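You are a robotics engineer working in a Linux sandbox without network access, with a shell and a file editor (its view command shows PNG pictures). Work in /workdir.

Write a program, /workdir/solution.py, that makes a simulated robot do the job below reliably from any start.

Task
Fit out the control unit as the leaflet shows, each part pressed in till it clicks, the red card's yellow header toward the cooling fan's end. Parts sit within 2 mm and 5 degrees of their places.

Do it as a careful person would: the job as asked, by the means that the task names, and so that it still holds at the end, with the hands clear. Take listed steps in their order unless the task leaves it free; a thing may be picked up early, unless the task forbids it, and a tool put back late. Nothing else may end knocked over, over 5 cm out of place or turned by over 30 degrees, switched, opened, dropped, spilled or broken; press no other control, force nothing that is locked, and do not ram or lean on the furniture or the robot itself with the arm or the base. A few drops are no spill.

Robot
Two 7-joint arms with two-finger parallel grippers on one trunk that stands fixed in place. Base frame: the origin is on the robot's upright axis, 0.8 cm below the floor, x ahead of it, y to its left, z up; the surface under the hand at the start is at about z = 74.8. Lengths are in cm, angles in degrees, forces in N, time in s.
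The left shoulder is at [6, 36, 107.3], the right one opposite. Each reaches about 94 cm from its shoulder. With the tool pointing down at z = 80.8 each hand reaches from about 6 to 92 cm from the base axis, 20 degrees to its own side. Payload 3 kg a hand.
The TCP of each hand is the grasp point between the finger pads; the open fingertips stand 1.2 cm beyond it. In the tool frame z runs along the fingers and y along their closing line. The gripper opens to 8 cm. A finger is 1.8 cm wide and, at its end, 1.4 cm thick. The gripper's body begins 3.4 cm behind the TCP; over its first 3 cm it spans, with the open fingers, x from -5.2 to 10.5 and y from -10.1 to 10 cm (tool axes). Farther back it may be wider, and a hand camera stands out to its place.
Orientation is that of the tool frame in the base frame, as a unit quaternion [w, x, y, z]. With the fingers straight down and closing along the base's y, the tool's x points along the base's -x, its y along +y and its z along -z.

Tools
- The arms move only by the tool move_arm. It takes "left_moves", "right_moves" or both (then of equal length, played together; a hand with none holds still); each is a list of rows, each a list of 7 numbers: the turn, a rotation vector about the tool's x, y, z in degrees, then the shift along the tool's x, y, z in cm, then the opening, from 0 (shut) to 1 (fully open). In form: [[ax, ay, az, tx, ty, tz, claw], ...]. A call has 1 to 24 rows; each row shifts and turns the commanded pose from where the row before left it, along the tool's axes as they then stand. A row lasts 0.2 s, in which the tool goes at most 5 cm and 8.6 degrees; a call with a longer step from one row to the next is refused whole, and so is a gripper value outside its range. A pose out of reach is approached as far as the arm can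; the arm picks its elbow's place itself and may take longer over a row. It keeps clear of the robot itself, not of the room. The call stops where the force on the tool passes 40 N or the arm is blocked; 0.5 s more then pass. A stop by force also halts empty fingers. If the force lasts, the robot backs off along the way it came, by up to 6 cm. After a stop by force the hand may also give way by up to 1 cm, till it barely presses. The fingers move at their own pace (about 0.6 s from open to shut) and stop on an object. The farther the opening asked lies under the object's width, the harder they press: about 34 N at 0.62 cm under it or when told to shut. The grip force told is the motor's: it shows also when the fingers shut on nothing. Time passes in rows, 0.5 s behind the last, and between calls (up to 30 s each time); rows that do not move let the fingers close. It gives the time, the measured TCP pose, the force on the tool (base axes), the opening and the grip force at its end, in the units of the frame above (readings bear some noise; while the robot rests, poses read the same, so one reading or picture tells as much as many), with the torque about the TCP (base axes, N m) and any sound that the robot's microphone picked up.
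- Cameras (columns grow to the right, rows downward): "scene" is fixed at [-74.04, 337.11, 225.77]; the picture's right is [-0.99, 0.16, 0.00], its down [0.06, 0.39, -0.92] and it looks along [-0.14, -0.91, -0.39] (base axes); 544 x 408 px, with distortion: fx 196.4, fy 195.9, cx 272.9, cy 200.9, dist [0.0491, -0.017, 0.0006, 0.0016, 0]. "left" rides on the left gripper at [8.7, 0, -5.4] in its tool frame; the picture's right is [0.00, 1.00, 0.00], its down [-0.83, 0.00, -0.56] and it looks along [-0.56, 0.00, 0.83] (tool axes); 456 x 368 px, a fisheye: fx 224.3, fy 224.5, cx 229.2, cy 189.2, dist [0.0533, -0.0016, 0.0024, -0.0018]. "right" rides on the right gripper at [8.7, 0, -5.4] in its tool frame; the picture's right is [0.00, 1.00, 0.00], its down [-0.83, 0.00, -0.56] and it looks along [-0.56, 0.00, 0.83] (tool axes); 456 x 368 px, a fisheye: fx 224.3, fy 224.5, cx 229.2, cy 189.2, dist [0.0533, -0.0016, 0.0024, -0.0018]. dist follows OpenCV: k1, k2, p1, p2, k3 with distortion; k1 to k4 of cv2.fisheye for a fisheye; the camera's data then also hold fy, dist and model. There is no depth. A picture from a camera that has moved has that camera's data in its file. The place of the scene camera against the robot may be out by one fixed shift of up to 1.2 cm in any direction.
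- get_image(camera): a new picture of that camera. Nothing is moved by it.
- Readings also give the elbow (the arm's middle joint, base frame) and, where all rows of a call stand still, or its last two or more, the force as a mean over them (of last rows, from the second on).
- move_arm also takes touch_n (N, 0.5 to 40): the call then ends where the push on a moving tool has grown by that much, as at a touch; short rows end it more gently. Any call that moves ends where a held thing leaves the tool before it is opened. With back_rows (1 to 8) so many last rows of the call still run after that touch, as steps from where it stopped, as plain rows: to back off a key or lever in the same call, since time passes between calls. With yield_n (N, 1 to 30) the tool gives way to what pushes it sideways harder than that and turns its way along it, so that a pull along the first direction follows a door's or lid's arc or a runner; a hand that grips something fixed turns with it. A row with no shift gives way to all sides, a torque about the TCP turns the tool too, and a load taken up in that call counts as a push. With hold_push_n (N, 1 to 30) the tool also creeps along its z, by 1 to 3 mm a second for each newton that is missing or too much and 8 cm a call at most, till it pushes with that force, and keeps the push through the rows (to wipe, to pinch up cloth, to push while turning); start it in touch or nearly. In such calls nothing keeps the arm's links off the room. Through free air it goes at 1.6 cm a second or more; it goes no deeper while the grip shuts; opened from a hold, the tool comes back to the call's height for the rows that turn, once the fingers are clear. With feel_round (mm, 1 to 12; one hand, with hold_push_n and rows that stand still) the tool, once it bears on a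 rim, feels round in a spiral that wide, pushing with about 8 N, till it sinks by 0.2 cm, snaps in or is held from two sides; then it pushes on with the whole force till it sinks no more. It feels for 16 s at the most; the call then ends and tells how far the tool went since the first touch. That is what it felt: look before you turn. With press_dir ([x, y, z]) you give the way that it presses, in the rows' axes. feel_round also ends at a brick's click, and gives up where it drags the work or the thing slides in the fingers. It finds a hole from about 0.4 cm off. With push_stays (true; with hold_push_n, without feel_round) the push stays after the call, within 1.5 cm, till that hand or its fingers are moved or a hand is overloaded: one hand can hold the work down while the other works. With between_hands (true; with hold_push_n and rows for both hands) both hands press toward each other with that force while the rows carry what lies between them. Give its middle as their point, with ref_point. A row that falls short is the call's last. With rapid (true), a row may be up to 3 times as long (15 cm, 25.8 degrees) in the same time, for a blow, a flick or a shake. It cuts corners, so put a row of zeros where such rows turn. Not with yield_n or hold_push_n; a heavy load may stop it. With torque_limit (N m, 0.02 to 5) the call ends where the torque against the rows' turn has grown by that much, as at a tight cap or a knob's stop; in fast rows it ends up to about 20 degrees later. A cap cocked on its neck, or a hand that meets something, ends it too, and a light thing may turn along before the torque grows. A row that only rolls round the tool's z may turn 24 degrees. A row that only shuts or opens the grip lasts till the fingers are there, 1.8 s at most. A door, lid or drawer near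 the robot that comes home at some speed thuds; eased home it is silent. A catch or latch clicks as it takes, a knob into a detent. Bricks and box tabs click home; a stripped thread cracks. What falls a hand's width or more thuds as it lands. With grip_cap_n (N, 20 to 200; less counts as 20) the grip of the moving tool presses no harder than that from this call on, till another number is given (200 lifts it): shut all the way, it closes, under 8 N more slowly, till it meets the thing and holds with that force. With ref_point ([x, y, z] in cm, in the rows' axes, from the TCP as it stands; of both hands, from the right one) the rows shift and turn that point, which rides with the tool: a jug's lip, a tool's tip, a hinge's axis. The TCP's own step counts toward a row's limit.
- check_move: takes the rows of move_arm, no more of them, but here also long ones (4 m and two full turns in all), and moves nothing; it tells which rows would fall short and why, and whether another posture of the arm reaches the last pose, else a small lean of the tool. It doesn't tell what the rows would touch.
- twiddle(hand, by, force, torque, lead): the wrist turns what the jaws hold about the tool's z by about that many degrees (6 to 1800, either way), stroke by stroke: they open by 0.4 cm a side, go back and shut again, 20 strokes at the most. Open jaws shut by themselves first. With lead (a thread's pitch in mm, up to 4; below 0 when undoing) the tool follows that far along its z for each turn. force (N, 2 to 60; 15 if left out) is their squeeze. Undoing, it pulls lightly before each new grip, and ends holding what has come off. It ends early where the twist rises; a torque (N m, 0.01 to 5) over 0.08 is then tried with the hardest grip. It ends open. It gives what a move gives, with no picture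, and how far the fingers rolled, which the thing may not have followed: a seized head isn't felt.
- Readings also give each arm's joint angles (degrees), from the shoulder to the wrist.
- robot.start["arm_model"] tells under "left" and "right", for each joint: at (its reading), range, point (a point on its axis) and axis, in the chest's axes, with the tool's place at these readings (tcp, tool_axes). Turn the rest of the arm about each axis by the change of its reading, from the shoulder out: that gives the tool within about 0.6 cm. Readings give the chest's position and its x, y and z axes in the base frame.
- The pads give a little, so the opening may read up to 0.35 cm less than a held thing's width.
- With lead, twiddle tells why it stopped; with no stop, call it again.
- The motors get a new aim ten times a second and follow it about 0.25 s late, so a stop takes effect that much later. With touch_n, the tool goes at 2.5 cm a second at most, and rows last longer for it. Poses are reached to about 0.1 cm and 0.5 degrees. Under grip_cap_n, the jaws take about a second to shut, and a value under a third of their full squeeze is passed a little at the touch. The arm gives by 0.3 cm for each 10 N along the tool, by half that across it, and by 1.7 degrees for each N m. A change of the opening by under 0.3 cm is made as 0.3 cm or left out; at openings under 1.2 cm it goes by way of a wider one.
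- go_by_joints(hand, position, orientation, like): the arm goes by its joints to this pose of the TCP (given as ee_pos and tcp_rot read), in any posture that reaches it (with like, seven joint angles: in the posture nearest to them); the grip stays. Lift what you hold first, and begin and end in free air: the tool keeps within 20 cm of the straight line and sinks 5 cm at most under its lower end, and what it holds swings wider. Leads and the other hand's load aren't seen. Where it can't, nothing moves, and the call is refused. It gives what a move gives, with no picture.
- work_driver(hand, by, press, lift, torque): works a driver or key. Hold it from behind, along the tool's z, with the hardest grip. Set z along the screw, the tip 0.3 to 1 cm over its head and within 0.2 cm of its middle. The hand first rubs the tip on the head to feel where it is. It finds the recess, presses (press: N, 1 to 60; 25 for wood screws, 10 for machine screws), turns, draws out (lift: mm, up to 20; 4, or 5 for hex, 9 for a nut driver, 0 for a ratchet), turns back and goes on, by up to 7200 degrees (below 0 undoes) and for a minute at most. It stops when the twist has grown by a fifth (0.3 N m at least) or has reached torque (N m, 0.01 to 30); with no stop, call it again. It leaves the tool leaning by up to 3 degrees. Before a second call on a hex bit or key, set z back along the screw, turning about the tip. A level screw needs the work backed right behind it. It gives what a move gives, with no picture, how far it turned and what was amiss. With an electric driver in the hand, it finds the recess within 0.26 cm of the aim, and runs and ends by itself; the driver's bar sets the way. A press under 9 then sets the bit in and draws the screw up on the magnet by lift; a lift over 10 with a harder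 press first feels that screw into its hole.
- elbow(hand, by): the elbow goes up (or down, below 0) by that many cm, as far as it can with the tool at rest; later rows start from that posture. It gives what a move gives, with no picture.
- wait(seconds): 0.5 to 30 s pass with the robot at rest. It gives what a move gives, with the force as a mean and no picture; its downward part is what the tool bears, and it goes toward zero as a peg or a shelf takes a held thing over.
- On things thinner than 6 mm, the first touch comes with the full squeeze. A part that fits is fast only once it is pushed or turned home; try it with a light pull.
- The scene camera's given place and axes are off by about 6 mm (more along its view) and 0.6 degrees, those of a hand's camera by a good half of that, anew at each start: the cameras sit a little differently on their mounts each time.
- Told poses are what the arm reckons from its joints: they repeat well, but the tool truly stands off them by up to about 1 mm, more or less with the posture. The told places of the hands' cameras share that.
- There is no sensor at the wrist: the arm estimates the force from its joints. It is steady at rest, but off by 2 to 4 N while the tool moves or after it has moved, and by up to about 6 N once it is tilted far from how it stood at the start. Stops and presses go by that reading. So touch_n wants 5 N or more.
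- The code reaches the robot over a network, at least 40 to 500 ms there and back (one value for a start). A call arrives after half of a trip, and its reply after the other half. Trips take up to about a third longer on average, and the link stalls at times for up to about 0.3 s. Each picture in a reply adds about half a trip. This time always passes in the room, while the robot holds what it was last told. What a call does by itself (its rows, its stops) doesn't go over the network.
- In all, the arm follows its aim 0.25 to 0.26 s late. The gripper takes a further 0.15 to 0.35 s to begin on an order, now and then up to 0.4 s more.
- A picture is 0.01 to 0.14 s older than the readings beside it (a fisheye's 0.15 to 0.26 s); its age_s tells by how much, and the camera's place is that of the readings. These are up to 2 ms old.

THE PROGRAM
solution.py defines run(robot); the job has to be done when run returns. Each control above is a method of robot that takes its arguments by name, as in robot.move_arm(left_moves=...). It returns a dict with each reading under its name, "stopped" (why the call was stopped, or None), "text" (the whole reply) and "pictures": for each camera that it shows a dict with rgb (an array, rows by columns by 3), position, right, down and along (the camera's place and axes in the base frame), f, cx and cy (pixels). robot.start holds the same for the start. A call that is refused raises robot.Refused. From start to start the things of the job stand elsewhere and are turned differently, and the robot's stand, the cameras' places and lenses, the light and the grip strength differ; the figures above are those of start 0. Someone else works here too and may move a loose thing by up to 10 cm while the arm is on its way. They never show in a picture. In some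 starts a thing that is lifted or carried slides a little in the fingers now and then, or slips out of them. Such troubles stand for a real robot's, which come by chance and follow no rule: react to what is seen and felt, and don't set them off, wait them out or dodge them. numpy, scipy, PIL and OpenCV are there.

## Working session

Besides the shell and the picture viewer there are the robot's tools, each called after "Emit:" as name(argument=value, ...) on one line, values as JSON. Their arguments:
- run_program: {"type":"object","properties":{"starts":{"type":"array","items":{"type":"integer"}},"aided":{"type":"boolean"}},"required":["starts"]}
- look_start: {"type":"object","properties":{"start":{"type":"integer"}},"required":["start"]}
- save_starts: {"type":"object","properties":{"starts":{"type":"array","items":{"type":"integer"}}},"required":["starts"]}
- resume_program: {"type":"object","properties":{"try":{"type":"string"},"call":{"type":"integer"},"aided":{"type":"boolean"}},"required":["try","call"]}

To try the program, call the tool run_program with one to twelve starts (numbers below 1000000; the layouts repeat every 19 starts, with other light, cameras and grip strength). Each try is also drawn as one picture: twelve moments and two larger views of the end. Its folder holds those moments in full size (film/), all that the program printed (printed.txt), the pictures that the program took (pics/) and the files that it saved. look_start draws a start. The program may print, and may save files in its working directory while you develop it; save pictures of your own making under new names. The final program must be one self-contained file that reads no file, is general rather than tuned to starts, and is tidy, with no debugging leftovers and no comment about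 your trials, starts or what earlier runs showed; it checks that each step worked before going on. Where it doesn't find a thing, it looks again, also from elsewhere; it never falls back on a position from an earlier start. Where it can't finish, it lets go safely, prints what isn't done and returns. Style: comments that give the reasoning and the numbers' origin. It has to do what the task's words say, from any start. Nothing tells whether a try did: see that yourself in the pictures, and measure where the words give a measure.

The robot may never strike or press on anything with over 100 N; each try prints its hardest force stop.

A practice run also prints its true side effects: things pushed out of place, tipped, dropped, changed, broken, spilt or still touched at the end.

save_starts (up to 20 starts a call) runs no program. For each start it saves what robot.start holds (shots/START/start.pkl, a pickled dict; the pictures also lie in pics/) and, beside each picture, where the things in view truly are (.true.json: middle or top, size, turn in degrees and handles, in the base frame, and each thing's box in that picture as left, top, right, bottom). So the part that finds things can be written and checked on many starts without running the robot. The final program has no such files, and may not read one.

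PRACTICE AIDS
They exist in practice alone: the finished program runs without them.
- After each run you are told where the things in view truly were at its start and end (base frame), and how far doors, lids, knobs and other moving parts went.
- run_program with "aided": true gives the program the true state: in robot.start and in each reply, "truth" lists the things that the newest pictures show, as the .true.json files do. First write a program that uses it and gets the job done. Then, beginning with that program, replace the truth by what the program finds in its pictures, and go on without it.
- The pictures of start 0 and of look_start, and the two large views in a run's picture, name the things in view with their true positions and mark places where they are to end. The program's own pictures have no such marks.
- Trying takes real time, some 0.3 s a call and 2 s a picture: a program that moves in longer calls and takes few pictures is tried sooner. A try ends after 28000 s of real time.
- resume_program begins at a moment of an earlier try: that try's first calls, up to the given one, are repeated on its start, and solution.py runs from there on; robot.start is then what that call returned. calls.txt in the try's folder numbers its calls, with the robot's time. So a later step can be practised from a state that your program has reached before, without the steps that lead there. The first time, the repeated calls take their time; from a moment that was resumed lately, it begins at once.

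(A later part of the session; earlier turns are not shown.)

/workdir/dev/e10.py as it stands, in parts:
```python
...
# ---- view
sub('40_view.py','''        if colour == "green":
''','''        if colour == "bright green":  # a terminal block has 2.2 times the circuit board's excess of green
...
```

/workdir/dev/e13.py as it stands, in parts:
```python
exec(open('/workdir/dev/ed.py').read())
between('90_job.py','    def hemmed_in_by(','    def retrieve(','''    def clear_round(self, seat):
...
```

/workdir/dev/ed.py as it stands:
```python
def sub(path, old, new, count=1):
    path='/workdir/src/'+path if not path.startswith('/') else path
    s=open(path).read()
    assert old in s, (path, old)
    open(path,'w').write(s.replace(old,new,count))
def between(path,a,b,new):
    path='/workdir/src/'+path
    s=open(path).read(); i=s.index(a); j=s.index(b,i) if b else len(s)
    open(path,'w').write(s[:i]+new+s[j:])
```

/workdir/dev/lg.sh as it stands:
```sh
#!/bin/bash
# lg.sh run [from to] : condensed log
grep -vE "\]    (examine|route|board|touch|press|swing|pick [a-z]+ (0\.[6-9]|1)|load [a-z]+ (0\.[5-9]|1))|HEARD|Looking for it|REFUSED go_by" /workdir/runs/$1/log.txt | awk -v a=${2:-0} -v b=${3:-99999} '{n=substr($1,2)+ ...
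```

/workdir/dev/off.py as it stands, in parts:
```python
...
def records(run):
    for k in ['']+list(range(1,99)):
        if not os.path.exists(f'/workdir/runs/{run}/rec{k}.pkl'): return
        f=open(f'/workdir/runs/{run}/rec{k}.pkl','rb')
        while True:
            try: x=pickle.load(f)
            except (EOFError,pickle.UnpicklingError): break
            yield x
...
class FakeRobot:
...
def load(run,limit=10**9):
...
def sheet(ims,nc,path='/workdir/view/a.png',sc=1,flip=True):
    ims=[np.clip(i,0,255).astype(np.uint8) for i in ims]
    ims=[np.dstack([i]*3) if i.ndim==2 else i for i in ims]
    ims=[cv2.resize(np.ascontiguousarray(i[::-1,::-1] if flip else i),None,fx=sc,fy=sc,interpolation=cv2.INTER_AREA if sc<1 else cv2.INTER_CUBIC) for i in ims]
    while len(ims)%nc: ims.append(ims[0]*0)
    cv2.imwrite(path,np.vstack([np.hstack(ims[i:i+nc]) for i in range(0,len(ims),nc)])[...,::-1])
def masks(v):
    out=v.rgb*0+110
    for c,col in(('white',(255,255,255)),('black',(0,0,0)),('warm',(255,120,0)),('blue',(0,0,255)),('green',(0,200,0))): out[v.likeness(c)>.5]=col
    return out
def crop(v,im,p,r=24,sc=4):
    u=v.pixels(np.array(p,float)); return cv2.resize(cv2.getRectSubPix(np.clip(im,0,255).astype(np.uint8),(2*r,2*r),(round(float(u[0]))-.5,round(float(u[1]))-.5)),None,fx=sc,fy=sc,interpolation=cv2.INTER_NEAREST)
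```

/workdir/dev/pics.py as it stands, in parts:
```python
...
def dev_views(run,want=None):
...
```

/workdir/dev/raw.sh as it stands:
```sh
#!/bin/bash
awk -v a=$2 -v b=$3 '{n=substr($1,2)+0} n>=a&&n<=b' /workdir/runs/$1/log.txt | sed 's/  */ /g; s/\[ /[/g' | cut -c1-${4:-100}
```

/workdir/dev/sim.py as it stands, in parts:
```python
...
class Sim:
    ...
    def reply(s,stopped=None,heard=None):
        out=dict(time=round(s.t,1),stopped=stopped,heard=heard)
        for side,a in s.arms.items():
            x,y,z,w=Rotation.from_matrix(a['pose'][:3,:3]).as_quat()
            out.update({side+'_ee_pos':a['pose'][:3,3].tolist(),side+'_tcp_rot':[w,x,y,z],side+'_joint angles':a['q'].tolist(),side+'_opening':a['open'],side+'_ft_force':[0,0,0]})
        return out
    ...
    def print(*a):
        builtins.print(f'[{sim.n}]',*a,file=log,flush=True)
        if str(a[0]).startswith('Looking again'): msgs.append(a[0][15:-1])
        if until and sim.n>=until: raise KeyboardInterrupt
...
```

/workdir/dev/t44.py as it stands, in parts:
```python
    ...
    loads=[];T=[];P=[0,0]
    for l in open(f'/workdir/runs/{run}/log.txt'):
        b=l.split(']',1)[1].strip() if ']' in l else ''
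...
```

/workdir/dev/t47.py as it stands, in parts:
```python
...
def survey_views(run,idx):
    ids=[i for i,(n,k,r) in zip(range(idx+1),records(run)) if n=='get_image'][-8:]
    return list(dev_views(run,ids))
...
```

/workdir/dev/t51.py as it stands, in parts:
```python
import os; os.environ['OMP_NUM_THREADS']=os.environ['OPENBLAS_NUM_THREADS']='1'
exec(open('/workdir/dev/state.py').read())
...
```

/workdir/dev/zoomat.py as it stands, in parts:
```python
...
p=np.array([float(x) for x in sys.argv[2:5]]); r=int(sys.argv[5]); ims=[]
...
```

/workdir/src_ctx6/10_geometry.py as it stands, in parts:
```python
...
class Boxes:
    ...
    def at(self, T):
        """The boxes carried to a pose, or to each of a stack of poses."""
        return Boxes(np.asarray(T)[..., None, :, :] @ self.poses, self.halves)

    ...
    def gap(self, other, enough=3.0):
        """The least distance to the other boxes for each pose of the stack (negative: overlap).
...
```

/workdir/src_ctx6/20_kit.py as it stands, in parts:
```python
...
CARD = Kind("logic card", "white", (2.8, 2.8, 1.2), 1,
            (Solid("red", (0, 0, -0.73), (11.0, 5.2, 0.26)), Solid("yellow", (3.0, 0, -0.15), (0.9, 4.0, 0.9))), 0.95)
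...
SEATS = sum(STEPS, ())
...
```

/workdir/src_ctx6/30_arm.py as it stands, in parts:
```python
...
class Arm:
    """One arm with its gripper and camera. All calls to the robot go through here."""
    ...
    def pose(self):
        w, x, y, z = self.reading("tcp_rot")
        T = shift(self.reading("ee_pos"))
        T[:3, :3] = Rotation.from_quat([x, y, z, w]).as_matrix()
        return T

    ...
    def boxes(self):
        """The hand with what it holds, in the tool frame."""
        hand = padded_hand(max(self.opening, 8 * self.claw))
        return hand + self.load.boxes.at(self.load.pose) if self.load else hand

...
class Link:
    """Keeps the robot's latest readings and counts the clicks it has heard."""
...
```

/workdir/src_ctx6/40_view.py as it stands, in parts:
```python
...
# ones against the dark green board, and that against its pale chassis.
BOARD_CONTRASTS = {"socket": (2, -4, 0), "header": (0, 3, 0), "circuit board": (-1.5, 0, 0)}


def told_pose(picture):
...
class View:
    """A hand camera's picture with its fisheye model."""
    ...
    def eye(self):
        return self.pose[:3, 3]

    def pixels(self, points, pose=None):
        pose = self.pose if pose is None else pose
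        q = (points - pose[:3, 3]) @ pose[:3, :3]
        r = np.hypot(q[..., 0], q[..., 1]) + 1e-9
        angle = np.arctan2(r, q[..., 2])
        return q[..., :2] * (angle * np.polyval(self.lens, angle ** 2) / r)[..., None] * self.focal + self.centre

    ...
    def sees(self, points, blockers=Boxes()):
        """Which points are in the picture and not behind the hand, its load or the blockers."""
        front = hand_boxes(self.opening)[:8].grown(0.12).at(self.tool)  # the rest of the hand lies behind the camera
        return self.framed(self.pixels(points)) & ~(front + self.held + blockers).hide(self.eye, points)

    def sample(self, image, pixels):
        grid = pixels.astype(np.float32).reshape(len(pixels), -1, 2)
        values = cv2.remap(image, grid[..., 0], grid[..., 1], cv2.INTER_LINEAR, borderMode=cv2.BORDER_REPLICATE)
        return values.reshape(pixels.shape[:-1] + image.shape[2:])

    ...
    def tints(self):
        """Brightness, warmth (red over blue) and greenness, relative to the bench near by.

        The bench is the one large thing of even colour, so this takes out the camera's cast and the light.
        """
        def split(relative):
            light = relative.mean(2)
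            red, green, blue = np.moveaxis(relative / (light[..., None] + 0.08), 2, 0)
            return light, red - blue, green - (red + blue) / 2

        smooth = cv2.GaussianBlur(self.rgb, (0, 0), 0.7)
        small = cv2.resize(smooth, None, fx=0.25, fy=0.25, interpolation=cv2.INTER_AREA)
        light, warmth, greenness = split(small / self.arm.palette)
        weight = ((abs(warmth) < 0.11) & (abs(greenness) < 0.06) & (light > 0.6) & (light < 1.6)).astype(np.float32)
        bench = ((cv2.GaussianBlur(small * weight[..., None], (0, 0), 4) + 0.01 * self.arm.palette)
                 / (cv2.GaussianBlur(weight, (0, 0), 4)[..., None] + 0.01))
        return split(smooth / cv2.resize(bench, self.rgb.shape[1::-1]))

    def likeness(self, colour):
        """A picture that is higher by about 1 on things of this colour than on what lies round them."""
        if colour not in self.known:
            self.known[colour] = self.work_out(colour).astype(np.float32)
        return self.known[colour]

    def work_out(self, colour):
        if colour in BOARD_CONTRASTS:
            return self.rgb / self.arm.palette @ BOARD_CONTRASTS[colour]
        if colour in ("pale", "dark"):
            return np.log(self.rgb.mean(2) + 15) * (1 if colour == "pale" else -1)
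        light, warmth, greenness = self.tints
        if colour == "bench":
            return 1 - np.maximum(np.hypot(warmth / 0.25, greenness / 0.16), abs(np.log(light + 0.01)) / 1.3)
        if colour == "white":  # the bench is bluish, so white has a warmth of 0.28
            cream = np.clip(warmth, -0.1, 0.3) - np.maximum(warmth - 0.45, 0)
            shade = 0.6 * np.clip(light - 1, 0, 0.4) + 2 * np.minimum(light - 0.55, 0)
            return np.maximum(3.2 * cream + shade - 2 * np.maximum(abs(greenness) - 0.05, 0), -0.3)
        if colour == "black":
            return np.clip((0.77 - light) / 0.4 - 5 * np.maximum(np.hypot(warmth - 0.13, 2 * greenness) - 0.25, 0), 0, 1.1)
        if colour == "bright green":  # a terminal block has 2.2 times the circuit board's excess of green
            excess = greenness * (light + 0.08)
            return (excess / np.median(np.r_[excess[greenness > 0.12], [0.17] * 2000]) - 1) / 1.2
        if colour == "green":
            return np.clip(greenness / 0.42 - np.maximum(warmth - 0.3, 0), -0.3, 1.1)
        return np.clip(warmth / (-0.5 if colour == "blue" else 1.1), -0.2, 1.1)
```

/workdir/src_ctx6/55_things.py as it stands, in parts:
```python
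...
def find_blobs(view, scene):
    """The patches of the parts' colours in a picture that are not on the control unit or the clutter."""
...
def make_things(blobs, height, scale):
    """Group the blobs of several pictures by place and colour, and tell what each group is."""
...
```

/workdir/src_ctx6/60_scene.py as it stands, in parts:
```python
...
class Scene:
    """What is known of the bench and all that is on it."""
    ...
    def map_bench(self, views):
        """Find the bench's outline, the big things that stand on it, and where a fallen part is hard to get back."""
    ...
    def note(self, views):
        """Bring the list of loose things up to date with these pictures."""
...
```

```bash
cd /workdir && for r in 53 55 51 52; do echo == $r; dev/lg.sh 018_start$r; done; cat sim/a.out
```

```text
== 53
[21] spot 1.59 102 1.08|ok|ok|ok|ok|ok|[251] close_on 0.0 2.81|[253] the fingers missed the yellow fuse.|[274] spot 1.56 102 1.078998141359346|ok|ok|ok|[409] load left 0.15 0.15 [0.06 0.01 0.05] [-0. -0. 0.]|ok|ok|ok|ok|ok|ok|ok|ok|ok|[696] All parts are fitted.|[696] cpu 93 time 1513.3|
== 55
[21] spot 1.73 276 1.08|ok|ok|[180] load right 0.13 0.56 [-0.25 0.02 -0.27] [-0. -0.2 0.1]|[184] load right 0.48 0.48 [-0.04 0.01 -0.05] [-0. 0.4 0. ]|ok|ok|ok|ok|ok|ok|[425] load right 0.3 0.3 [0.01 -0.01 -0.01] [-0. -0.3 0. ]|ok|[458] load right 0.1 0.1 [0.08 -0. 0.11] [0. -0.6 -0. ]|ok|ok|[550] load left 0.25 0.25 [0.03 -0. 0.04] [0. -0.2 -0. ]|ok|[594] spot 1.33 276 1.0455040313343091|[607] locate logic card [69.5 19.1 77.9] 0.9|[622] located [69.39 18.22 78.3 ] [0.04 -0.67 0.75] 0.15|[622] locate logic card [67.1 18.3 77.9] 0.5|[637] located [69.09 19.12 78.74] [-0.33 0.82 0.47] 0.17|[637] no logic card is in sight.|[658] spot 1.34 276 1.0455040313343091|ok|ok|ok|ok|ok|[820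] All parts are fitted.|[820] cpu 92 time 1629.7|
== 51
[21] spot 1.64 282 1.04|ok|[108] close_on 0.0 2.91|[110] the fingers missed the blue relay.|[131] spot 1.68 282 1.0392982313191406|ok|ok|ok|ok|ok|ok|ok|ok|[490] load right 0.35 0.35 [-0.04 0. -0.1 ] [0. -0.6 -0. ]|ok|[528] load left 0.4 0.4 [-0.03 0. -0.09] [0. -0.8 -0. ]|ok|ok|ok|ok|ok|ok|ok|[740] All parts are fitted.|[740] cpu 130 time 1487.3|
== 52
[21] spot 1.68 270 1.0|ok|ok|[136] close_on 0.0 2.77|[138] the fingers missed the orange relay.|[159] spot 1.69 270 0.9904723644612823|ok|[212] spot 1.66 270 0.9904723644612823|ok|ok|ok|ok|ok|ok|ok|[450] close_on 0.0 1.17|[452] the fingers missed the pillar.|[473] spot 1.48 270 0.9904723644612823|ok|[542] load left 0.47 0.47 [-0.07 0. -0.12] [0. 0.1 -0. ]|ok|[570] spot 1.46 270 0.9904723644612823|[583] locate logic card [51.1 33.3 78.2] 0.86|[598] located [50.36 32.63 78.86] [-0.05 0.4 0.92] 0.26|[598] locate logic card [47.5 32.5 77.8] 0.47|[614] located [50.42 32.28 77.99] [-0.06 0.04 1. ] 0.29|[614] no logic card is in sight.|[635] spot 1.5 270 0.9904723644612823|[656] spot 1.48 270 0.9904723644612823|[669] locate logic card [48.6 31.7 80.2] 0.33|[687] located [49.97 33.17 78.28] [-0.74 0.54 0.4 ] 0.3|[687] locate logic card [48.6 31.7 80.2] 0.1|[687] no logic card is in sight.|[708] spot 1.46 270 0.9904723644612823|[729] spot 1.49 270 0.9904723644612823|[741] locate logic card [51.1 33.7 77.8] 0.27|[756] located [50.16 32.64 78.53] [-0.59 0.53 0.61] 0.24|[756] locate logic card [52.7 32.9 80.2] 0.18|[771] located [50.59 32.28 78.08] [-0.06 0.1 0.99] 0.32|[771] no logic card is in sight.|[792] spot 1.48 270 0.9904723644612823|[813] spot 1.45 270 0.9904723644612823|[826] locate logic card [49. 31.7 79.8] 0.11|[844] located [52.29 32.52 78.5 ] [0.05 -0.21 0.98] 0.24|[844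] locate logic card [53. 25.7 79.8] 0.08|[844] no logic card is in sight.|[865] spot 1.49 270 0.9904723644612823|[886] spot 1.49 270 0.9904723644612823|[899] locate logic card [47.5 32.5 77.8] 0.14|[917] located [50.54 33.49 78.23] [0.19 -0.85 0.49] 0.24|[917] locate logic card [52.7 32.9 80.2] 0.02|[917] no logic card is in sight.|[938] spot 1.47 270 0.9904723644612823|[959] spot 1.5 270 0.9904723644612823|[972] locate logic card [49. 31.7 79.8] 0.03|[972] no logic card is in sight.|[994] spot 1.48 270 0.9904723644612823|[1015] spot 1.47 270 0.9904723644612823|[1028] locate logic card [51.1 33.7 77.8] 0.08|[1028] no logic card is in sight.|[1050] spot 1.5 270 0.9904723644612823|[1071] spot 1.49 270 0.9904723644612823|[1084] locate logic card [53. 25.7 79.8] 0.09|[1084] no logic card is in sight.|[1106] spot 1.47 270 0.9904723644612823|[1127] spot 1.5 270 0.9904723644612823|[1139] locate logic card [51.1 33.7 78.2] 0.07|[1139] no logic card is in sight.|[1161] spot 1.49 270 0.9904723644612823|[1182] spot 1.47 270 0.9904723644612823|[1198] locate logic card [52.6 25.7 79.8] 0.1|[1198] no logic card is in sight.|[1200] Not fitted: logic card, 3-way blk, 5-way terminal block, 2-way terminal block, 4-way terminal block|[1200] cpu 147 time 2164.1|
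1 ok 931 158s | {'the hand touched something on its way down to the orange relay': 5}
2 ok 647 86s | 
3 ok 711 107s | 
4 ok 655 96s | 
5 ok 650 125s | 
6 FAIL 2 2865 385s | 
501 ok 753 96s moved slip moved | {'the board is no longer where it was': 2}
502 ok 788 97s slip moved moved | {'the hand touched something on its way down to the logic card': 1}
503 ok 844 116s moved slip slip | {'the board is no longer where it was': 1}
1001 ok 664 101s | 
1002 ok 612 65s | 
1003 ok 655 84s | 
```

```bash
cd /workdir && cat dev/pics.py dev/t46.py dev/t47.py dev/zoomat.py; dev/raw.sh 018_start52 540 590; cat > dev/t52.py <<'EOF'
exec(open('/workdir/dev/pics.py').read().split("if __name__")[0])
last=None
for v in dev_views(sys.argv[1]):
    sc=v.scene
    s=str([(t.kind and 'card',t.pose[:3,3].round(0).tolist(),None if t.kind else t.boxes.halves[0].round(1).tolist()) for t in sc.things if t.kind in (CARD,None)])+str([(p[:2,3].round().tolist(),h.round().tolist()) for p,h in zip(sc.clutter.poses,sc.clutter.halves)][1:])
    if s!=last: print(v.index,s)
    last=s
    if v.index>int(sys.argv[2]): break
EOF
python3 dev/t52.py 018_start52 660;python3 dev/t52.py 018_start55 680
```

```text
exec(open('/workdir/dev/off.py').read())
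# pics.py run ncols scale idx... : pictures with the board and load models drawn on
def dev_views(run,want=None):
    rs=records(run); start=next(rs)[2]; link=Link(FakeRobot(start))
    for i,(n,k,r) in enumerate(rs,1):
        if isinstance(r,str): continue
        if n!='get_image': link.reply=r; continue
        if want is not None and i>max(want): return
        if want is not None and i not in want: continue
        cur=link.reply; link.reply=start; a=Arm(link,k['camera']); link.reply=cur
        d=r.get('dev'); sc=Scene()
        if d:
            a.mount,a.palette=d['mount'],d['palette']; sc.board,sc.scale=d['board'],d['scale']; sc.fitted=[SEATS[j] for j in d['fitted']]
            if d.get('outline') is not None:
                sc.outline=d['outline']; sc.clutter=Boxes(*d['clutter']); sc.hazard=np.ones(GRID.shape[:2])
                sc.top=cv2.fillConvexPoly(np.zeros(GRID.shape[:2],np.uint8),np.int32((sc.outline-GRID[0,0])/CELL)[...,::-1].copy(),1)
            if d['load']: kd=KINDS[d['load'][0]]; a.load=Thing(kd,d['load'][1],boxes_of(kd.solids,sc.scale),{})
            sc.things=[Thing(None if t[0] is None else KINDS[t[0]],t[1],Boxes([np.eye(4)],t[2]) if t[0] is None else boxes_of(KINDS[t[0]].solids,sc.scale),{}) for t in d['things']]
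        v=View(r['pictures'][k['camera']],a); v.index=i; v.truth=r.get('truth',[]); v.scene=sc
        yield v
def overlay(v,sc=1,dots=True):
    im=cv2.resize(np.clip(v.rgb,0,255).astype(np.uint8),None,fx=sc,fy=sc,interpolation=cv2.INTER_CUBIC); s=v.scene; b=copy(v); b.held=Boxes()
    def draw(view,solids,pose,col):
        for _,_,px,_ in visible_outlines(view,solids,pose,s.scale,Boxes()):
            for p in px: cv2.circle(im,tuple(np.round((p+.5)*sc-.5).astype(int).tolist()),0 if sc<2 else 1,col,-1)
    if dots and v.arm.palette is not None:
        draw(v,LANDMARKS,s.board,(255,255,0))
        if v.arm.load: draw(b,v.arm.load.kind.outlined,v.tool@v.arm.load.pose,(255,0,255))
        for t in s.things:
            if t.kind: draw(v,t.kind.outlined,t.pose,(0,255,255))
    im=np.ascontiguousarray(im[::-1,::-1]); cv2.putText(im,str(v.index),(4,18),0,.6,(255,255,255),2)
    return im
if __name__=='__main__' and len(sys.argv)>4:
    sheet([overlay(v,float(sys.argv[3])) for v in dev_views(sys.argv[1],[int(x) for x in sys.argv[4:]])],int(sys.argv[2]),flip=False)
exec(open('/workdir/dev/pics.py').read().split("if __name__")[0])
import collections
# what the first overview finds, with the run's calibration
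for run in sys.argv[1:]:
    vs=[]
    for v in dev_views(run):
        vs.append(v)
        if v.scene.things: break
    last={}
    for v in dev_views(run):
        if v.scene.things: last.setdefault(v.arm.side,v)
        if len(last)==2: break
    sc=vs[-1].scene; sc.things=[]
    for v in vs[:8]: v.arm.mount,v.arm.palette=last[v.arm.side].arm.mount,last[v.arm.side].arm.palette
    sc.map_bench(vs[:8]); sc.note(vs[:8])
    want=collections.Counter(s.kind.name for s in SEATS); got=collections.Counter(t.kind.name for t in sc.things if t.kind)
    print(run,'missing',dict(want-got),'extra',dict(got-want),'other',sum(not t.kind for t in sc.things),'worst',max((round(t.misfits[t.kind],2),t.kind.name) for t in sc.things if t.kind))
exec(open('/workdir/dev/pics.py').read().split("if __name__")[0])
# run idx(of 'spot' line) ... : ortho picture of the survey that ends there, with clutter and things drawn on
def survey_views(run,idx):
    ids=[i for i,(n,k,r) in zip(range(idx+1),records(run)) if n=='get_image'][-8:]
    return list(dev_views(run,ids))
def ortho(vs,sc,k=2):
    g=np.stack(np.meshgrid(np.arange(15,125,CELL/k),np.arange(-90,90,CELL/k),indexing='ij'),-1); p=np.dstack([g,np.full(g.shape[:2],sc.height)])
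    best=np.full(g.shape[:2],1e9); im=np.zeros(g.shape[:2]+(3,),np.uint8)
    for v in vs:
        d=np.linalg.norm(p-v.eye,axis=2); px=v.pixels(p); ok=v.framed(px)&(d<best)&cv2.resize(v.sees(grid_at(sc.height).reshape(-1,3)).reshape(GRID.shape[:2]).astype(np.uint8),d.shape[::-1]).astype(bool)
        im[ok]=v.sample(v.rgb,px)[ok]; best[ok]=d[ok]
    P=lambda q:tuple(int(x) for x in ((q[1]+90)/CELL*k,(q[0]-15)/CELL*k))
    for h,col in((0.5,(255,0,0)),(10,(255,160,0))):
        m=sc.clutter.contain((p+h*Z).reshape(-1,3)).reshape(d.shape).astype(np.uint8); cv2.drawContours(im,cv2.findContours(m,0,1)[0],-1,col,1)
    for t in sc.things: cv2.circle(im,P(t.pose[:3,3]),11,(0,255,255) if t.kind else (255,0,255),1)
    return im
if len(sys.argv)>2 and 't47' in sys.argv[0]:
    ims=[]
    for run,idx in zip(sys.argv[1::2],sys.argv[2::2]):
        vs=survey_views(run,int(idx)); sc=vs[-1].scene; sc.map_bench(vs); sc.note(vs); ims.append(ortho(vs,sc)[40:400,100:660])
    sheet(ims,2,sc=1.2)
exec(open('/workdir/dev/pics.py').read().split("if __name__")[0])
# zoomat.py run x y z r idx...
p=np.array([float(x) for x in sys.argv[2:5]]); r=int(sys.argv[5]); ims=[]
for v in dev_views(sys.argv[1],[int(x) for x in sys.argv[6:]]):
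    im=np.ascontiguousarray(crop(v,v.rgb,p,r,240/2/r)[::-1,::-1]); cv2.putText(im,str(v.index),(4,18),0,.6,(255,255,255),2); ims.append(im)
sheet(ims,min(len(ims),5),flip=False)
[542] load left 0.47 0.47 [-0.07 0. -0.12] [0. 0.1 -0. ]
[542] board 0.88 [0.04 0.06 -0.02 0. 0. 0.01]
[545] touch 0.67 0 [-0.1 -0.03 -0.67 -0.21 0.16 0.03]
[546] press {'feel_round': 4} 0.03 1 [-0.05 -0.01] [0.6, -0.1, -1.2]
[548] The board pillar is in.
[570] spot 1.46 270 0.9904723644612823
[583] locate logic card [51.1 33.3 78.2] 0.86
4 [][]
25 [][([98.0, -20.0], [5.0, 4.0, 10.0]), ([97.0, -33.0], [4.0, 4.0, 10.0])]
65 [(None, [53.0, -9.0, 75.0], [4.1, 3.1, 1.2])][([98.0, -20.0], [5.0, 4.0, 10.0]), ([97.0, -33.0], [4.0, 4.0, 10.0])]
162 [][([98.0, -33.0], [5.0, 4.0, 10.0]), ([98.0, -20.0], [5.0, 4.0, 10.0])]
215 [(None, [53.0, -9.0, 75.0], [4.1, 3.1, 1.2])][([100.0, -20.0], [7.0, 5.0, 10.0]), ([97.0, -32.0], [4.0, 4.0, 10.0])]
218 [('card', [71.0, -19.0, 76.0], None), (None, [52.0, -8.0, 75.0], [4.4, 3.3, 1.2])][([100.0, -20.0], [7.0, 5.0, 10.0]), ([97.0, -32.0], [4.0, 4.0, 10.0])]
230 [('card', [71.0, -19.0, 76.0], None), (None, [53.0, -10.0, 75.0], [4.3, 3.2, 1.2])][([100.0, -20.0], [7.0, 5.0, 10.0]), ([97.0, -32.0], [4.0, 4.0, 10.0])]
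476 [(None, [53.0, -9.0, 75.0], [4.1, 3.1, 1.2])][([100.0, -19.0], [7.0, 4.0, 10.0]), ([97.0, -32.0], [4.0, 4.0, 10.0])]
574 [(None, [53.0, -9.0, 75.0], [4.1, 3.0, 1.2])][([98.0, -33.0], [5.0, 4.0, 10.0]), ([98.0, -20.0], [5.0, 4.0, 10.0])]
639 [(None, [53.0, -9.0, 75.0], [4.1, 3.0, 1.2])][([100.0, -20.0], [7.0, 5.0, 10.0]), ([97.0, -32.0], [4.0, 4.0, 10.0])]
660 [(None, [53.0, -9.0, 75.0], [4.1, 3.1, 1.2])][([98.0, -19.0], [5.0, 4.0, 10.0]), ([97.0, -32.0], [4.0, 4.0, 10.0])]
4 [][]
25 [][([72.0, -25.0], [4.0, 4.0, 10.0])]
661 [('card', [72.0, -26.0, 77.0], None), ('card', [105.0, -46.0, 78.0], None)][]
664 [('card', [72.0, -26.0, 76.0], None), ('card', [105.0, -46.0, 78.0], None)][]
667 [('card', [72.0, -26.0, 77.0], None), ('card', [105.0, -46.0, 78.0], None)][]
673 [('card', [105.0, -46.0, 78.0], None)][]
```

```bash
cd /workdir && python3 dev/t47.py 018_start52 570 018_start55 594; diff src_ctx5/55_things.py src/55_things.py; diff src_ctx5/60_scene.py src/60_scene.py
```

```text
10a11
>     top_known: bool = False
18a20
>     cut: np.ndarray  # where that outline runs along a known thing, which may hide more of it
38,40c40,43
< def find_blobs(view, top, height):
<     """The patches of the parts' colours in a picture, with their outlines cast on this level."""
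<     blobs = []
---
> def find_blobs(view, scene):
>     """The patches of the parts' colours in a picture that are not on the control unit or the clutter."""
>     blobs, height = [], scene.height
>     known = (scene.clutter + scene.unit_boxes()).grown(0.3)
45c48,51
<             mask[floor_in(view, top, height)] = 0
---
>             mask[floor_in(view, scene.top, height)] = 0
>             # The leaflet and the chassis are white too, and a part may lie right beside them.
>             pale = (scene.clutter + scene.unit_boxes()[:1]).grown(0.1)
>             mask[mask > 0] = ~pale.hide(view.eye, view.on_level(np.argwhere(mask)[:, ::-1], height))
57c63,64
<                 blobs.append(Blob(view, colour, shadow, area, np.linalg.norm(ray) / view.focal[0], greenness > -0.1 * warmth, middle[:2]))
---
>                 blobs.append(Blob(view, colour, shadow, known.hide(view.eye, shadow), area, np.linalg.norm(ray) / view.focal[0],
>                                   greenness > -0.1 * warmth, middle[:2]))
60c67
<     return [b for b in blobs if not any(
---
>     return [b for b in blobs if b.cut.mean() < 0.5 and not any(
81c88
<     vertices = np.vstack([replace(s, size=np.maximum(np.array(s.size) - 2 * rounding / scale, 0)).vertices(scale) for s in solids])
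---
>     vertices = np.vstack([s.shrunk(rounding / scale).vertices(scale) for s in solids])
97c104,106
<             miss = ((blob.shadow - eye)[:, :2] @ BEARINGS.T).max(0) + 0.5 * blob.pixel - cast - rounding * spread.mean()
---
>             seen = (blob.shadow - eye)[:, :2] @ BEARINGS.T
>             miss = seen.max(0) + 0.5 * blob.pixel - cast - rounding * spread.mean()
>             miss = np.where(blob.cut[seen.argmax(0)], np.maximum(miss, 0.3 * miss), miss)
111c120
<     for blob in sorted(blobs, key=lambda b: b.pixel):
---
>     for blob in sorted(blobs, key=lambda b: b.pixel * (1 + 3 * b.cut.mean())):
118a128,129
>         if len(group) == 1 and group[0].cut.any():
>             continue
128,130c139,142
<         else:  # the card's rest, which is 1.2 cm high, or things that touch
<             pose, size = rectangle_round(group[0].shadow[:, :2], height + 0.6 * scale)
<             things.append(Thing(None, pose, Boxes([np.eye(4)], [(size[0] / 2, size[1] / 2, 0.6 * scale)]), misfits))
---
>         else:  # the card's rest, which is white and 1.2 cm high, parts that touch, or something as big as a spool
>             pose, size = rectangle_round(group[0].shadow[:, :2], height)
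>             top = TALL if colour != "white" and size[1] > 7 else 1.2 * scale
>             things.append(Thing(None, pose, Boxes([np.eye(4)], [(size[0] / 2, size[1] / 2, top)]), misfits))
70,71c70,71
<             else:  # a carton or a spool; they are less than 10 cm high
<                 self.clutter += Boxes([pose], [(size[0] / 2, size[1] / 2, 10)])
---
>             else:
>                 self.clutter += Boxes([pose], [(size[0] / 2, size[1] / 2, TALL)])
84,85c84
<                     and view.sees(blob.shadow + 2.5 * blob.pixel * unit(blob.shadow - centre)).all()
<                     and not blockers.hide(view.eye, blob.shadow).any())
---
>                     and view.sees(blob.shadow + 2.5 * blob.pixel * unit(blob.shadow - centre)).all())
92c91
<         blobs = [blob for view in views for blob in find_blobs(view, self.top, self.height) if whole(blob)]
---
>         blobs = [blob for view in views for blob in find_blobs(view, self) if whole(blob)]
```

View /workdir/view/a.png

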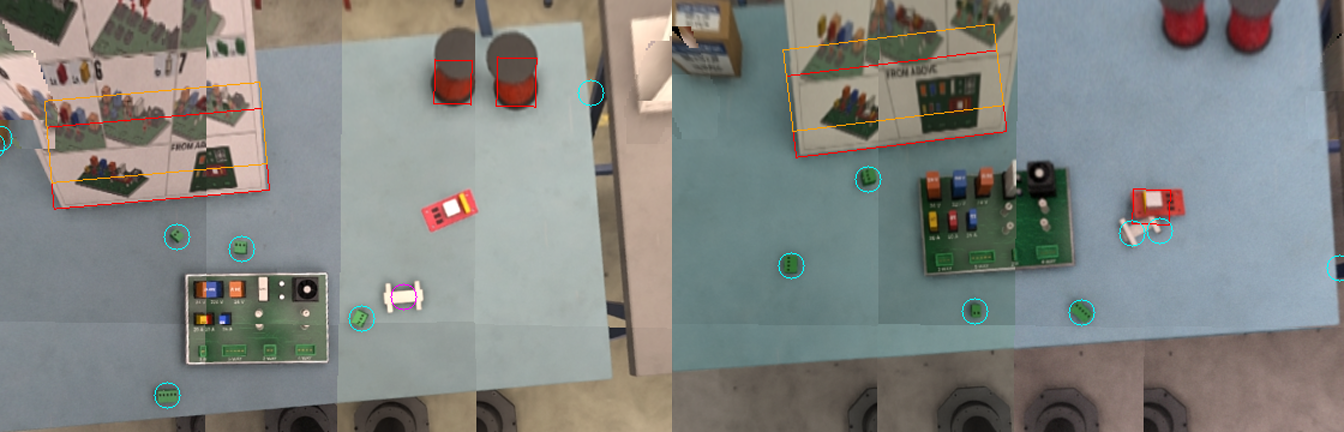

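```bash
cd /workdir && cat > dev/t53.py <<'EOF'
exec(open('/workdir/dev/t47.py').read())
vs=survey_views('018_start52',570); sc=vs[-1].scene; sc.map_bench(vs); c=np.array([71,-19,76.])
ims=[]
bl=[]
for v in vs:
    b=[b for b in find_blobs(v,sc) if np.linalg.norm(b.middle-c[:2])<6]; bl+=b
    print(v.index,v.arm.side,v.arm.palette,v.eye.round(),[(x.colour,round(x.area),x.middle.round(1)) for x in b], v.sample(v.likeness('bench'),v.pixels(c[None])),v.sample(v.rgb,v.pixels(c[None])))
    ims.append(crop(v,v.rgb,c,30,3))
for t in make_things(bl,sc.height,sc.scale): print(t.kind and t.kind.name,t.pose[:3,3],{k.name:round(m,2) for k,m in t.misfits.items()})
sheet(ims,8)
EOF
python3 dev/t53.py
```

```text
553 left [131.84 137.8  143.5 ] [ 40.  46. 112.] [('warm', 36, array([ 70.5, -17.4]))] [-0.07] [[228.17 199.31 191.36]]
555 right [159.87 168.79 164.81] [ 40. -10. 112.] [('warm', 43, array([ 70.1, -18.7]))] [0.63] [[255.   254.79 234.91]]
558 left [131.84 137.8  143.5 ] [ 40.  18. 112.] [('warm', 41, array([ 70.4, -18.4]))] [0.11] [[238.05 211.55 205.05]]
560 right [159.87 168.79 164.81] [ 40. -38. 112.] [('warm', 20, array([ 71.6, -22.3])), ('black', 88, array([ 72.4, -16.5]))] [0.01] [[49.44 42.05 36.11]]
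563 left [131.84 137.8  143.5 ] [ 54.  18. 112.] [('warm', 54, array([ 70.5, -18. ]))] [0.22] [[254.76 233.82 225.69]]
565 right [159.87 168.79 164.81] [ 54. -38. 112.] [('warm', 43, array([ 70.4, -19.2]))] [0.74] [[254.74 254.74 254.74]]
568 left [131.84 137.8  143.5 ] [ 54.  46. 112.] [] [-3.79] [[176.09  62.19  69.59]]
570 right [159.87 168.79 164.81] [ 54. -10. 112.] [('warm', 54, array([ 70.5, -18.5]))] [0.73] [[255. 255. 255.]]
logic card [ 70.89 -18.85  75.74] {'orange relay': np.float64(4.0), 'red fuse': np.float64(4.0), 'logic card': np.float64(0.36)}
orange relay [ 71.4  -22.37  75.87] {'orange relay': np.float64(1.4), 'red fuse': np.float64(3.89)}
None [ 73.27 -15.49  74.83] {'cooling fan': np.float64(4.0)}
```

View /workdir/view/a.png

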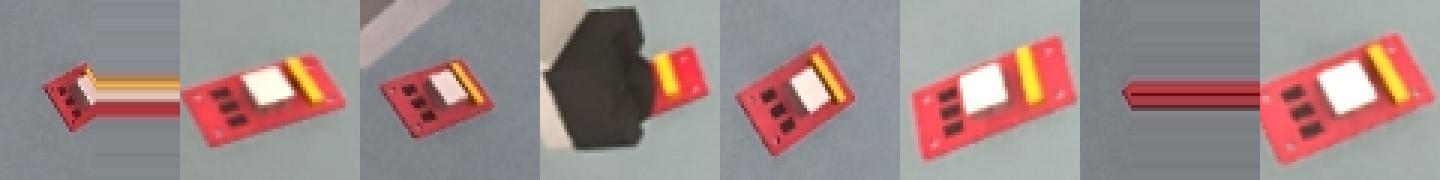

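```bash
cd /workdir && python3 - <<'EOF'
exec(open('dev/ed.py').read())
sub('40_view.py',"""        return split(smooth / cv2.resize(bench, self.rgb.shape[1::-1]))
""","""        light, warmth, greenness = split(smooth / cv2.resize(bench, self.rgb.shape[1::-1]))
        overexposed = np.clip((smooth[..., 0] - 235) / 12, 0, 1)  # which robs white of its warmth
        return light, warmth + overexposed * np.maximum(WHITE_WARMTH - warmth, 0), greenness
""")
sub('40_view.py',"""        if colour == "white":  # the bench is bluish, so white has a warmth of 0.28
            cream = np.clip(warmth, -0.1, 0.3) - np.maximum(warmth - 0.45, 0)""","""        if colour == "white":
            cream = np.clip(warmth, -0.1, WHITE_WARMTH) - np.maximum(warmth - 1.5 * WHITE_WARMTH, 0)""")
sub('40_view.py',""""circuit board": (-1.5, 0, 0)}
""",""""circuit board": (-1.5, 0, 0)}
WHITE_WARMTH = 0.3  # against the bench, which is bluish
""")
EOF
cat > dev/t54.py <<'EOF'
import os; os.environ['OMP_NUM_THREADS']=os.environ['OPENBLAS_NUM_THREADS']='1'
exec(open('/workdir/dev/pics.py').read().split("if __name__")[0])
import re
# cache all surveys' views of the runs: dev/surveys/RUN_IDX.pkl
os.makedirs('/workdir/dev/surveys',exist_ok=True)
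for run in sys.argv[1:]:
    idxs=[int(m) for m in re.findall(r'\[(\d+)\]\s+spot',open(f'/workdir/runs/{run}/log.txt').read())]
    rs=records(run); start=next(rs)[2]; reply=start; pics=[]; cal={}; first=None
    for i,(n,k,r) in enumerate(rs,1):
        if isinstance(r,str): continue
        if n!='get_image': reply=r; continue
        pics.append((i,k['camera'],r['pictures'][k['camera']],reply[k['camera']+'_opening'],r['dev']))
        if r['dev']['things']: cal.setdefault(k['camera'],r['dev']); first=first or r['dev']
    if not idxs: idxs=[pics[7][0]]
    for idx in idxs:
        j=[p[0] for p in pics].index(idx); d=first if j==7 else pics[min(j+1,len(pics)-1)][4]
        st=dict(start,pictures={c:dict(p,rgb=None) for c,p in start['pictures'].items()})
        pickle.dump((st,[p[:4] for p in pics[j-7:j+1]],{c:(x['mount'],x['palette']) for c,x in cal.items()},d['board'],d['scale'],d['fitted']),open(f'/workdir/dev/surveys/{run}_{idx:04d}.pkl','wb'))
EOF
ls runs | grep -E '^01[5-8]' | tr '\n' ' '; python3 dev/t54.py $(ls runs | grep -E '^01[5-8]'); ls dev/surveys | wc -l; du -sh dev/surveys runs; df -h /workdir | tail -1
```

```text
015_start20 015_start21 015_start22 015_start29 016_start23 016_start24 016_start25 016_start26 016_start27 016_start28 016_start30 016_start31 017_start24 017_start32 017_start33 017_start34 017_start35 017_start36 017_start37 017_start38 017_start39 017_start41 017_start45 017_start50 018_start51 018_start52 018_start53 018_start55 5
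8.8M	dev/surveys
3.8G	runs
/dev/vda        252G  5.2G   76G   7% /Traceback (most recent call last):
  File "/workdir/dev/t54.py", line 18, in <module>
    pickle.dump((st,[p[:4] for p in pics[j-7:j+1]],{c:(x['mount'],x['palette']) for c,x in cal.items()},d['board'],d['scale'],d['fitted']),open(f'/workdir/dev/surveys/{run}_{idx:04d}.pkl','wb'))
                                                                                                        ~^^^^^^^^^
TypeError: 'NoneType' object is not subscriptable
```

```bash
cd /workdir && sed -i 's/if not idxs: idxs=\[pics\[7\]\[0\]\]/if not first: continue\n    if not idxs: idxs=[pics[7][0]]/' dev/t54.py && python3 dev/t54.py $(ls runs | grep -E '^01[5-8]'); find dev/surveys -size -10k -delete; ls dev/surveys | wc -l; cat > dev/sv.py <<'EOF'
import os; os.environ['OMP_NUM_THREADS']=os.environ['OPENBLAS_NUM_THREADS']='1'
exec(open('/workdir/dev/t47.py').read())
import collections
def surveys(pattern='*'):
    for f in sorted(glob.glob(f'/workdir/dev/surveys/{pattern}.pkl')):
        st,pics,cal,board,scale,fitted=pickle.load(open(f,'rb')); link=Link(FakeRobot(st)); arms={c:Arm(link,c) for c in cal}
        for c in cal: arms[c].mount,arms[c].palette=cal[c]
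        vs=[]
        for i,c,p,o in pics: v=View(p,arms[c]); v.opening,v.index=o,i; vs.append(v)
        sc=Scene(); sc.board,sc.scale,sc.fitted=board,scale,[SEATS[j] for j in fitted]
        yield os.path.basename(f)[:-4].replace('start',''),sc,vs
if 'sv.py' in sys.argv[0]:
    for name,sc,vs in surveys(*sys.argv[1:]):
        sc.map_bench(vs); sc.note(vs)
        want=collections.Counter(s.kind.name for s in SEATS if s not in sc.fitted); got=collections.Counter(t.kind.name for t in sc.things if t.kind)
        f=lambda c:' '.join(f"{k.split()[-1] if 'way' not in k else k[:5]}{n}" for k,n in c.items())
        print(name,*(['MISSING',f(want-got)] if want-got else []),'+',f(got-want),'o',sum(not t.kind for t in sc.things),end=' | ',flush=True)
EOF
cat > dev/t55.py <<'EOF'
exec(open('/workdir/dev/sv.py').read())
for name,sc,vs in surveys():
    sc.map_bench(vs); cl=sc.clutter; sc.clutter=cl[:1]; sc.note(vs)
    print(name,*[f"{t.misfits[CARD]:.2f}/{t.pose[2,3]-sc.height:.1f}"+('C' if len(cl.halves)>1 and t.boxes.at(t.pose).gap(cl[1:])<0 else '') for t in sc.things if t.kind is CARD],end=' | ',flush=True)
EOF
(python3 dev/t55.py > /tmp/t55.out &) ; time python3 dev/sv.py; sleep 20; echo; cat /tmp/t55.out
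```

```text
102
015_20_0013 + pillar1 o 1 | 015_21_0013 +  o 1 | 015_22_0013 +  o 1 | 015_29_0013 + card1 o 1 | 016_23_0021 +  o 2 | 016_25_0021 +  o 2 | 016_26_0021 +  o 1 | 016_27_0021 +  o 1 | 016_28_0021 +  o 1 | 016_30_0021 +  o 1 | 016_31_0021 + card1 o 1 | 017_24_0021 +  o 0 | 017_24_0132 +  o 0 | 017_32_0021 +  o 1 | 017_32_0266 +  o 1 | 017_32_0606 +  o 1 | 017_33_0021 +  o 1 | 017_33_0152 + pillar1 o 1 | 017_33_0570 +  o 1 | 017_33_0600 +  o 1 | 017_34_0021 + pillar1 o 1 | 017_34_0155 + pillar2 o 1 | 017_34_0191 +  o 2 | 017_34_0212 + pillar1 o 1 | 017_34_0247 + pillar2 o 1 | 017_34_0268 +  o 2 | 017_34_0306 + pillar1 o 1 | 017_34_0327 + pillar2 o 1 | 017_34_0363 + module1 o 1 | 017_34_0384 + pillar1 o 1 | 017_34_0419 + pillar2 o 1 | 017_34_0440 +  o 2 | 017_34_0475 + pillar1 o 1 | 017_34_0496 + pillar2 o 1 | 017_34_0532 + module1 o 1 | 017_34_0553 + pillar1 o 1 | 017_34_0591 + pillar2 o 1 | 017_34_0612 + module1 o 1 | 017_34_0648 + pillar1 o 1 | 017_34_0669 + pillar2 o 1 | 017_35_0021 + pillar1 o 0 | 017_36_0021 +  o 0 | 017_36_0471 + pillar1 o 0 | 017_36_0578 +  o 1 | 017_36_0628 +  o 1 | 017_36_0690 +  o 1 | 017_36_0718 +  o 0 | 017_36_0749 +  o 0 | 017_36_0773 + pillar1 o 0 | 017_36_0798 +  o 0 | 017_36_0852 +  o 0 | 017_36_0873 +  o 0 | 017_36_0928 +  o 1 | 017_36_0949 +  o 1 | 017_36_1003 +  o 1 | 017_36_1027 +  o 1 | 017_36_1081 +  o 1 | 017_36_1102 +  o 0 | 017_36_1157 +  o 1 | 017_36_1178 +  o 0 | 017_37_0021 + card1 o 1 | 017_37_0611 +  o 1 | 017_38_0021 +  o 1 | 017_38_0622 + card1 o 1 | 017_39_0021 + pillar2 o 1 | 017_41_0021 + pillar1 card1 o 1 | 017_41_0166 + card2 o 1 | 017_45_0021 +  o 2 | 017_45_0097 + pillar1 o 1 | 017_45_0670 + pillar1 o 2 | 017_45_0691 +  o 2 | 017_50_0021 + fuse1 card2 o 1 | 018_51_0021 +  o 1 | 018_51_0131 +  o 1 | 018_52_0021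 +  o 1 | 018_52_0159 + pillar1 o 1 | 018_52_0212 + fuse1 o 1 | 018_52_0473 +  o 1 | 018_52_0570 + pillar1 o 1 | 018_52_0635 + fuse1 o 1 | 018_52_0656 +  o 1 | 018_52_0708 + pillar1 o 1 | 018_52_0729 + fuse1 o 1 | 018_52_0792 + pillar1 o 1 | 018_52_0813 + pillar2 o 1 | 018_52_0865 + fuse1 o 1 | 018_52_0886 + pillar1 o 1 | 018_52_0938 + pillar2 o 1 | 018_52_0959 + fuse1 o 1 | 018_52_0994 +  o 1 | 018_52_1015 + pillar1 o 1 | 018_52_1050 + fuse1 o 1 | 018_52_1071 +  o 1 | 018_52_1106 + pillar1 o 1 | 018_52_1127 + fuse1 o 1 | 018_52_1161 +  o 1 | 018_52_1182 +  o 1 | 018_53_0021 + pillar1 o 1 | 018_53_0274 + pillar2 o 1 | 018_55_0021 MISSING card1 + fuse1 pillar1 module1 o 0 | 018_55_0594 MISSING card1 +  o 1 | 018_55_0658 + card1 fuse1 o 0 | 
015_20_0013 0.60/2.0 | 015_21_0013 0.59/1.6 | 015_22_0013 0.40/0.9 1.91/3.8C | 015_29_0013 0.55/0.6 1.86/3.4 | 016_23_0021 0.60/2.4 | 016_25_0021 0.58/0.9 | 016_26_0021 0.68/1.6 | 016_27_0021 0.38/0.9 1.82/4.1C 1.83/3.9C | 016_28_0021 0.43/0.8 | 016_30_0021 0.45/0.9 | 016_31_0021 0.41/1.7 1.75/3.4 | 017_24_0021 0.52/0.8 | 017_24_0132 0.49/0.8 | 017_32_0021 0.45/0.9 1.82/4.3C 2.02/4.5C | 017_32_0266 0.38/1.0 | 017_32_0606 0.37/1.0 1.86/3.7C 2.08/3.6C | 017_33_0021 0.42/0.8 1.77/4.0C 1.82/3.2C | 017_33_0152 0.49/0.8 1.74/4.2C 1.75/3.8C | 017_33_0570 | 017_33_0600 1.70/4.6C 1.82/3.3C | 017_34_0021 0.50/0.9 1.99/4.3C 2.04/4.7C | 017_34_0155 0.48/0.9 1.83/4.8C 1.89/3.6C | 017_34_0191 0.45/1.0 | 017_34_0212 0.53/0.9 1.99/5.4C 2.04/5.6C | 017_34_0247 0.44/0.9 1.89/4.6C 1.91/3.5C | 017_34_0268 0.46/0.9 | 017_34_0306 0.54/0.9 2.02/5.0C | 017_34_0327 0.46/0.9 1.88/3.7C 1.96/3.6C | 017_34_0363 0.48/0.9 | 017_34_0384 0.50/0.9 2.05/4.4C | 017_34_0419 0.46/0.9 1.87/4.8C 1.93/4.6C | 017_34_0440 0.51/0.9 | 017_34_0475 0.49/1.0 2.02/5.4C | 017_34_0496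 0.46/1.0 1.93/3.8C 1.96/4.0C | 017_34_0532 0.43/1.0 | 017_34_0553 0.49/0.9 1.99/5.7C | 017_34_0591 0.48/0.9 1.92/3.7C 1.93/3.5C | 017_34_0612 0.49/1.0 | 017_34_0648 0.53/0.9 1.96/5.5C 2.02/5.1C | 017_34_0669 0.48/0.9 1.89/4.7C 1.91/3.7C | 017_35_0021 0.32/2.0 1.73/4.7C | 017_36_0021 1.46/1.6 | 017_36_0471 0.81/1.6 | 017_36_0578 1.02/1.7 2.04/3.4C | 017_36_0628 1.43/1.5 | 017_36_0690 0.84/1.6 | 017_36_0718 1.00/1.6 2.03/4.4C | 017_36_0749 1.47/1.5 | 017_36_0773 0.81/1.6 | 017_36_0798 0.99/1.7 1.99/3.6C | 017_36_0852 1.54/1.5 | 017_36_0873 0.75/1.6 | 017_36_0928 1.01/1.7 2.00/3.7C | 017_36_0949 1.38/1.5 | 017_36_1003 0.83/1.7 | 017_36_1027 1.03/1.7 1.96/3.8C | 017_36_1081 1.41/1.6 | 017_36_1102 0.86/1.6 | 017_36_1157 0.93/1.7 2.03/3.6C | 017_36_1178 1.45/1.5 | 017_37_0021 0.35/0.9 1.71/3.9 | 017_37_0611 | 017_38_0021 0.41/1.0 1.73/4.3C | 017_38_0622 1.86/3.3C 1.89/4.4 | 017_39_0021 0.58/1.9 | 017_41_0021 0.48/0.9 1.72/4.2 1.75/3.6C | 017_41_0166 0.49/0.8 1.69/3.7 1.78/3.7 | 017_45_0021 0.48/1.9 | 017_45_0097 0.37/1.9 | 017_45_0670 0.43/1.9 1.81/5.1C 1.88/3.7C | 017_45_0691 0.44/1.9 | 017_50_0021 0.44/1.6 1.89/3.4 1.91/3.8C 2.19/4.0 | 018_51_0021 0.49/0.9 1.85/4.4C | 018_51_0131 0.54/0.9 | 018_52_0021 0.37/1.0 1.89/5.0C 1.89/4.1C | 018_52_0159 0.38/0.9 1.68/3.7C 1.79/4.1C | 018_52_0212 0.37/0.9 1.89/3.8C | 018_52_0473 0.33/0.9 1.83/3.8C 1.87/4.2C | 018_52_0570 0.36/0.9 1.74/4.1C 1.87/4.2C | 018_52_0635 0.34/0.9 | 018_52_0656 0.34/0.9 1.83/3.9C 1.95/3.3C | 018_52_0708 0.35/0.9 1.78/4.3C 1.86/4.3C | 018_52_0729 0.34/0.9 1.92/3.4C | 018_52_0792 0.36/0.9 1.90/4.5C 1.92/3.2C | 018_52_0813 0.35/0.9 1.77/3.8C 1.92/3.6C | 018_52_0865 0.36/1.0 1.95/3.8C 2.06/3.4C | 018_52_0886 0.40/1.0 1.85/4.1C 1.86/4.3C | 018_52_0938 0.39/0.9 1.78/3.9C 1.79/4.2C | 018_52_0959 0.31/0.9 1.87/3.3C |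 018_52_0994 0.36/1.0 1.78/3.7C 1.89/3.4C | 018_52_1015 0.33/0.9 1.86/4.5C 1.87/4.7C | 018_52_1050 0.39/1.0 | 018_52_1071 0.35/1.0 1.80/3.7C 1.88/4.2C | 018_52_1106 0.39/1.0 1.74/3.8C 1.82/4.2C | 018_52_1127 0.32/1.0 1.85/3.4C | 018_52_1161 0.40/1.0 1.82/3.8C 1.90/3.2C | 018_52_1182 0.37/1.0 1.78/4.6C 1.82/3.9C | 018_53_0021 0.63/0.9 | 018_53_0274 0.62/0.8 | 018_55_0021 0.45/1.9C | 018_55_0594 0.41/2.0C | 018_55_0658 0.49/1.9 2.07/3.6 | find: cannot delete ‘dev/surveys’: Directory not empty

real	1m35.354s
user	1m31.274s
sys	0m3.368s
```

```bash
cd /workdir && cat > dev/t56.py <<'EOF'
exec(open('/workdir/dev/sv.py').read())
ims=[]
for pat,c in (('017_start36_0021',(72,-25,76)),('017_start35_0021',None),('017_start24_0021',None)):
  for name,sc,vs in surveys(pat):
    sc.map_bench(vs); sc.note(vs)
    c=c or [t for t in sc.things if t.kind is CARD][0].pose[:3,3]
    for v in sorted([v for v in vs if v.sees(np.array([c]))[0]],key=lambda v:np.linalg.norm(v.eye-c))[:3]:
        ims+= [crop(v,v.rgb,c,45,2.3),crop(v,masks(v),c,45,2.3)]
sheet(ims,6)
EOF
python3 dev/t56.py
```

```text
(no output)
```

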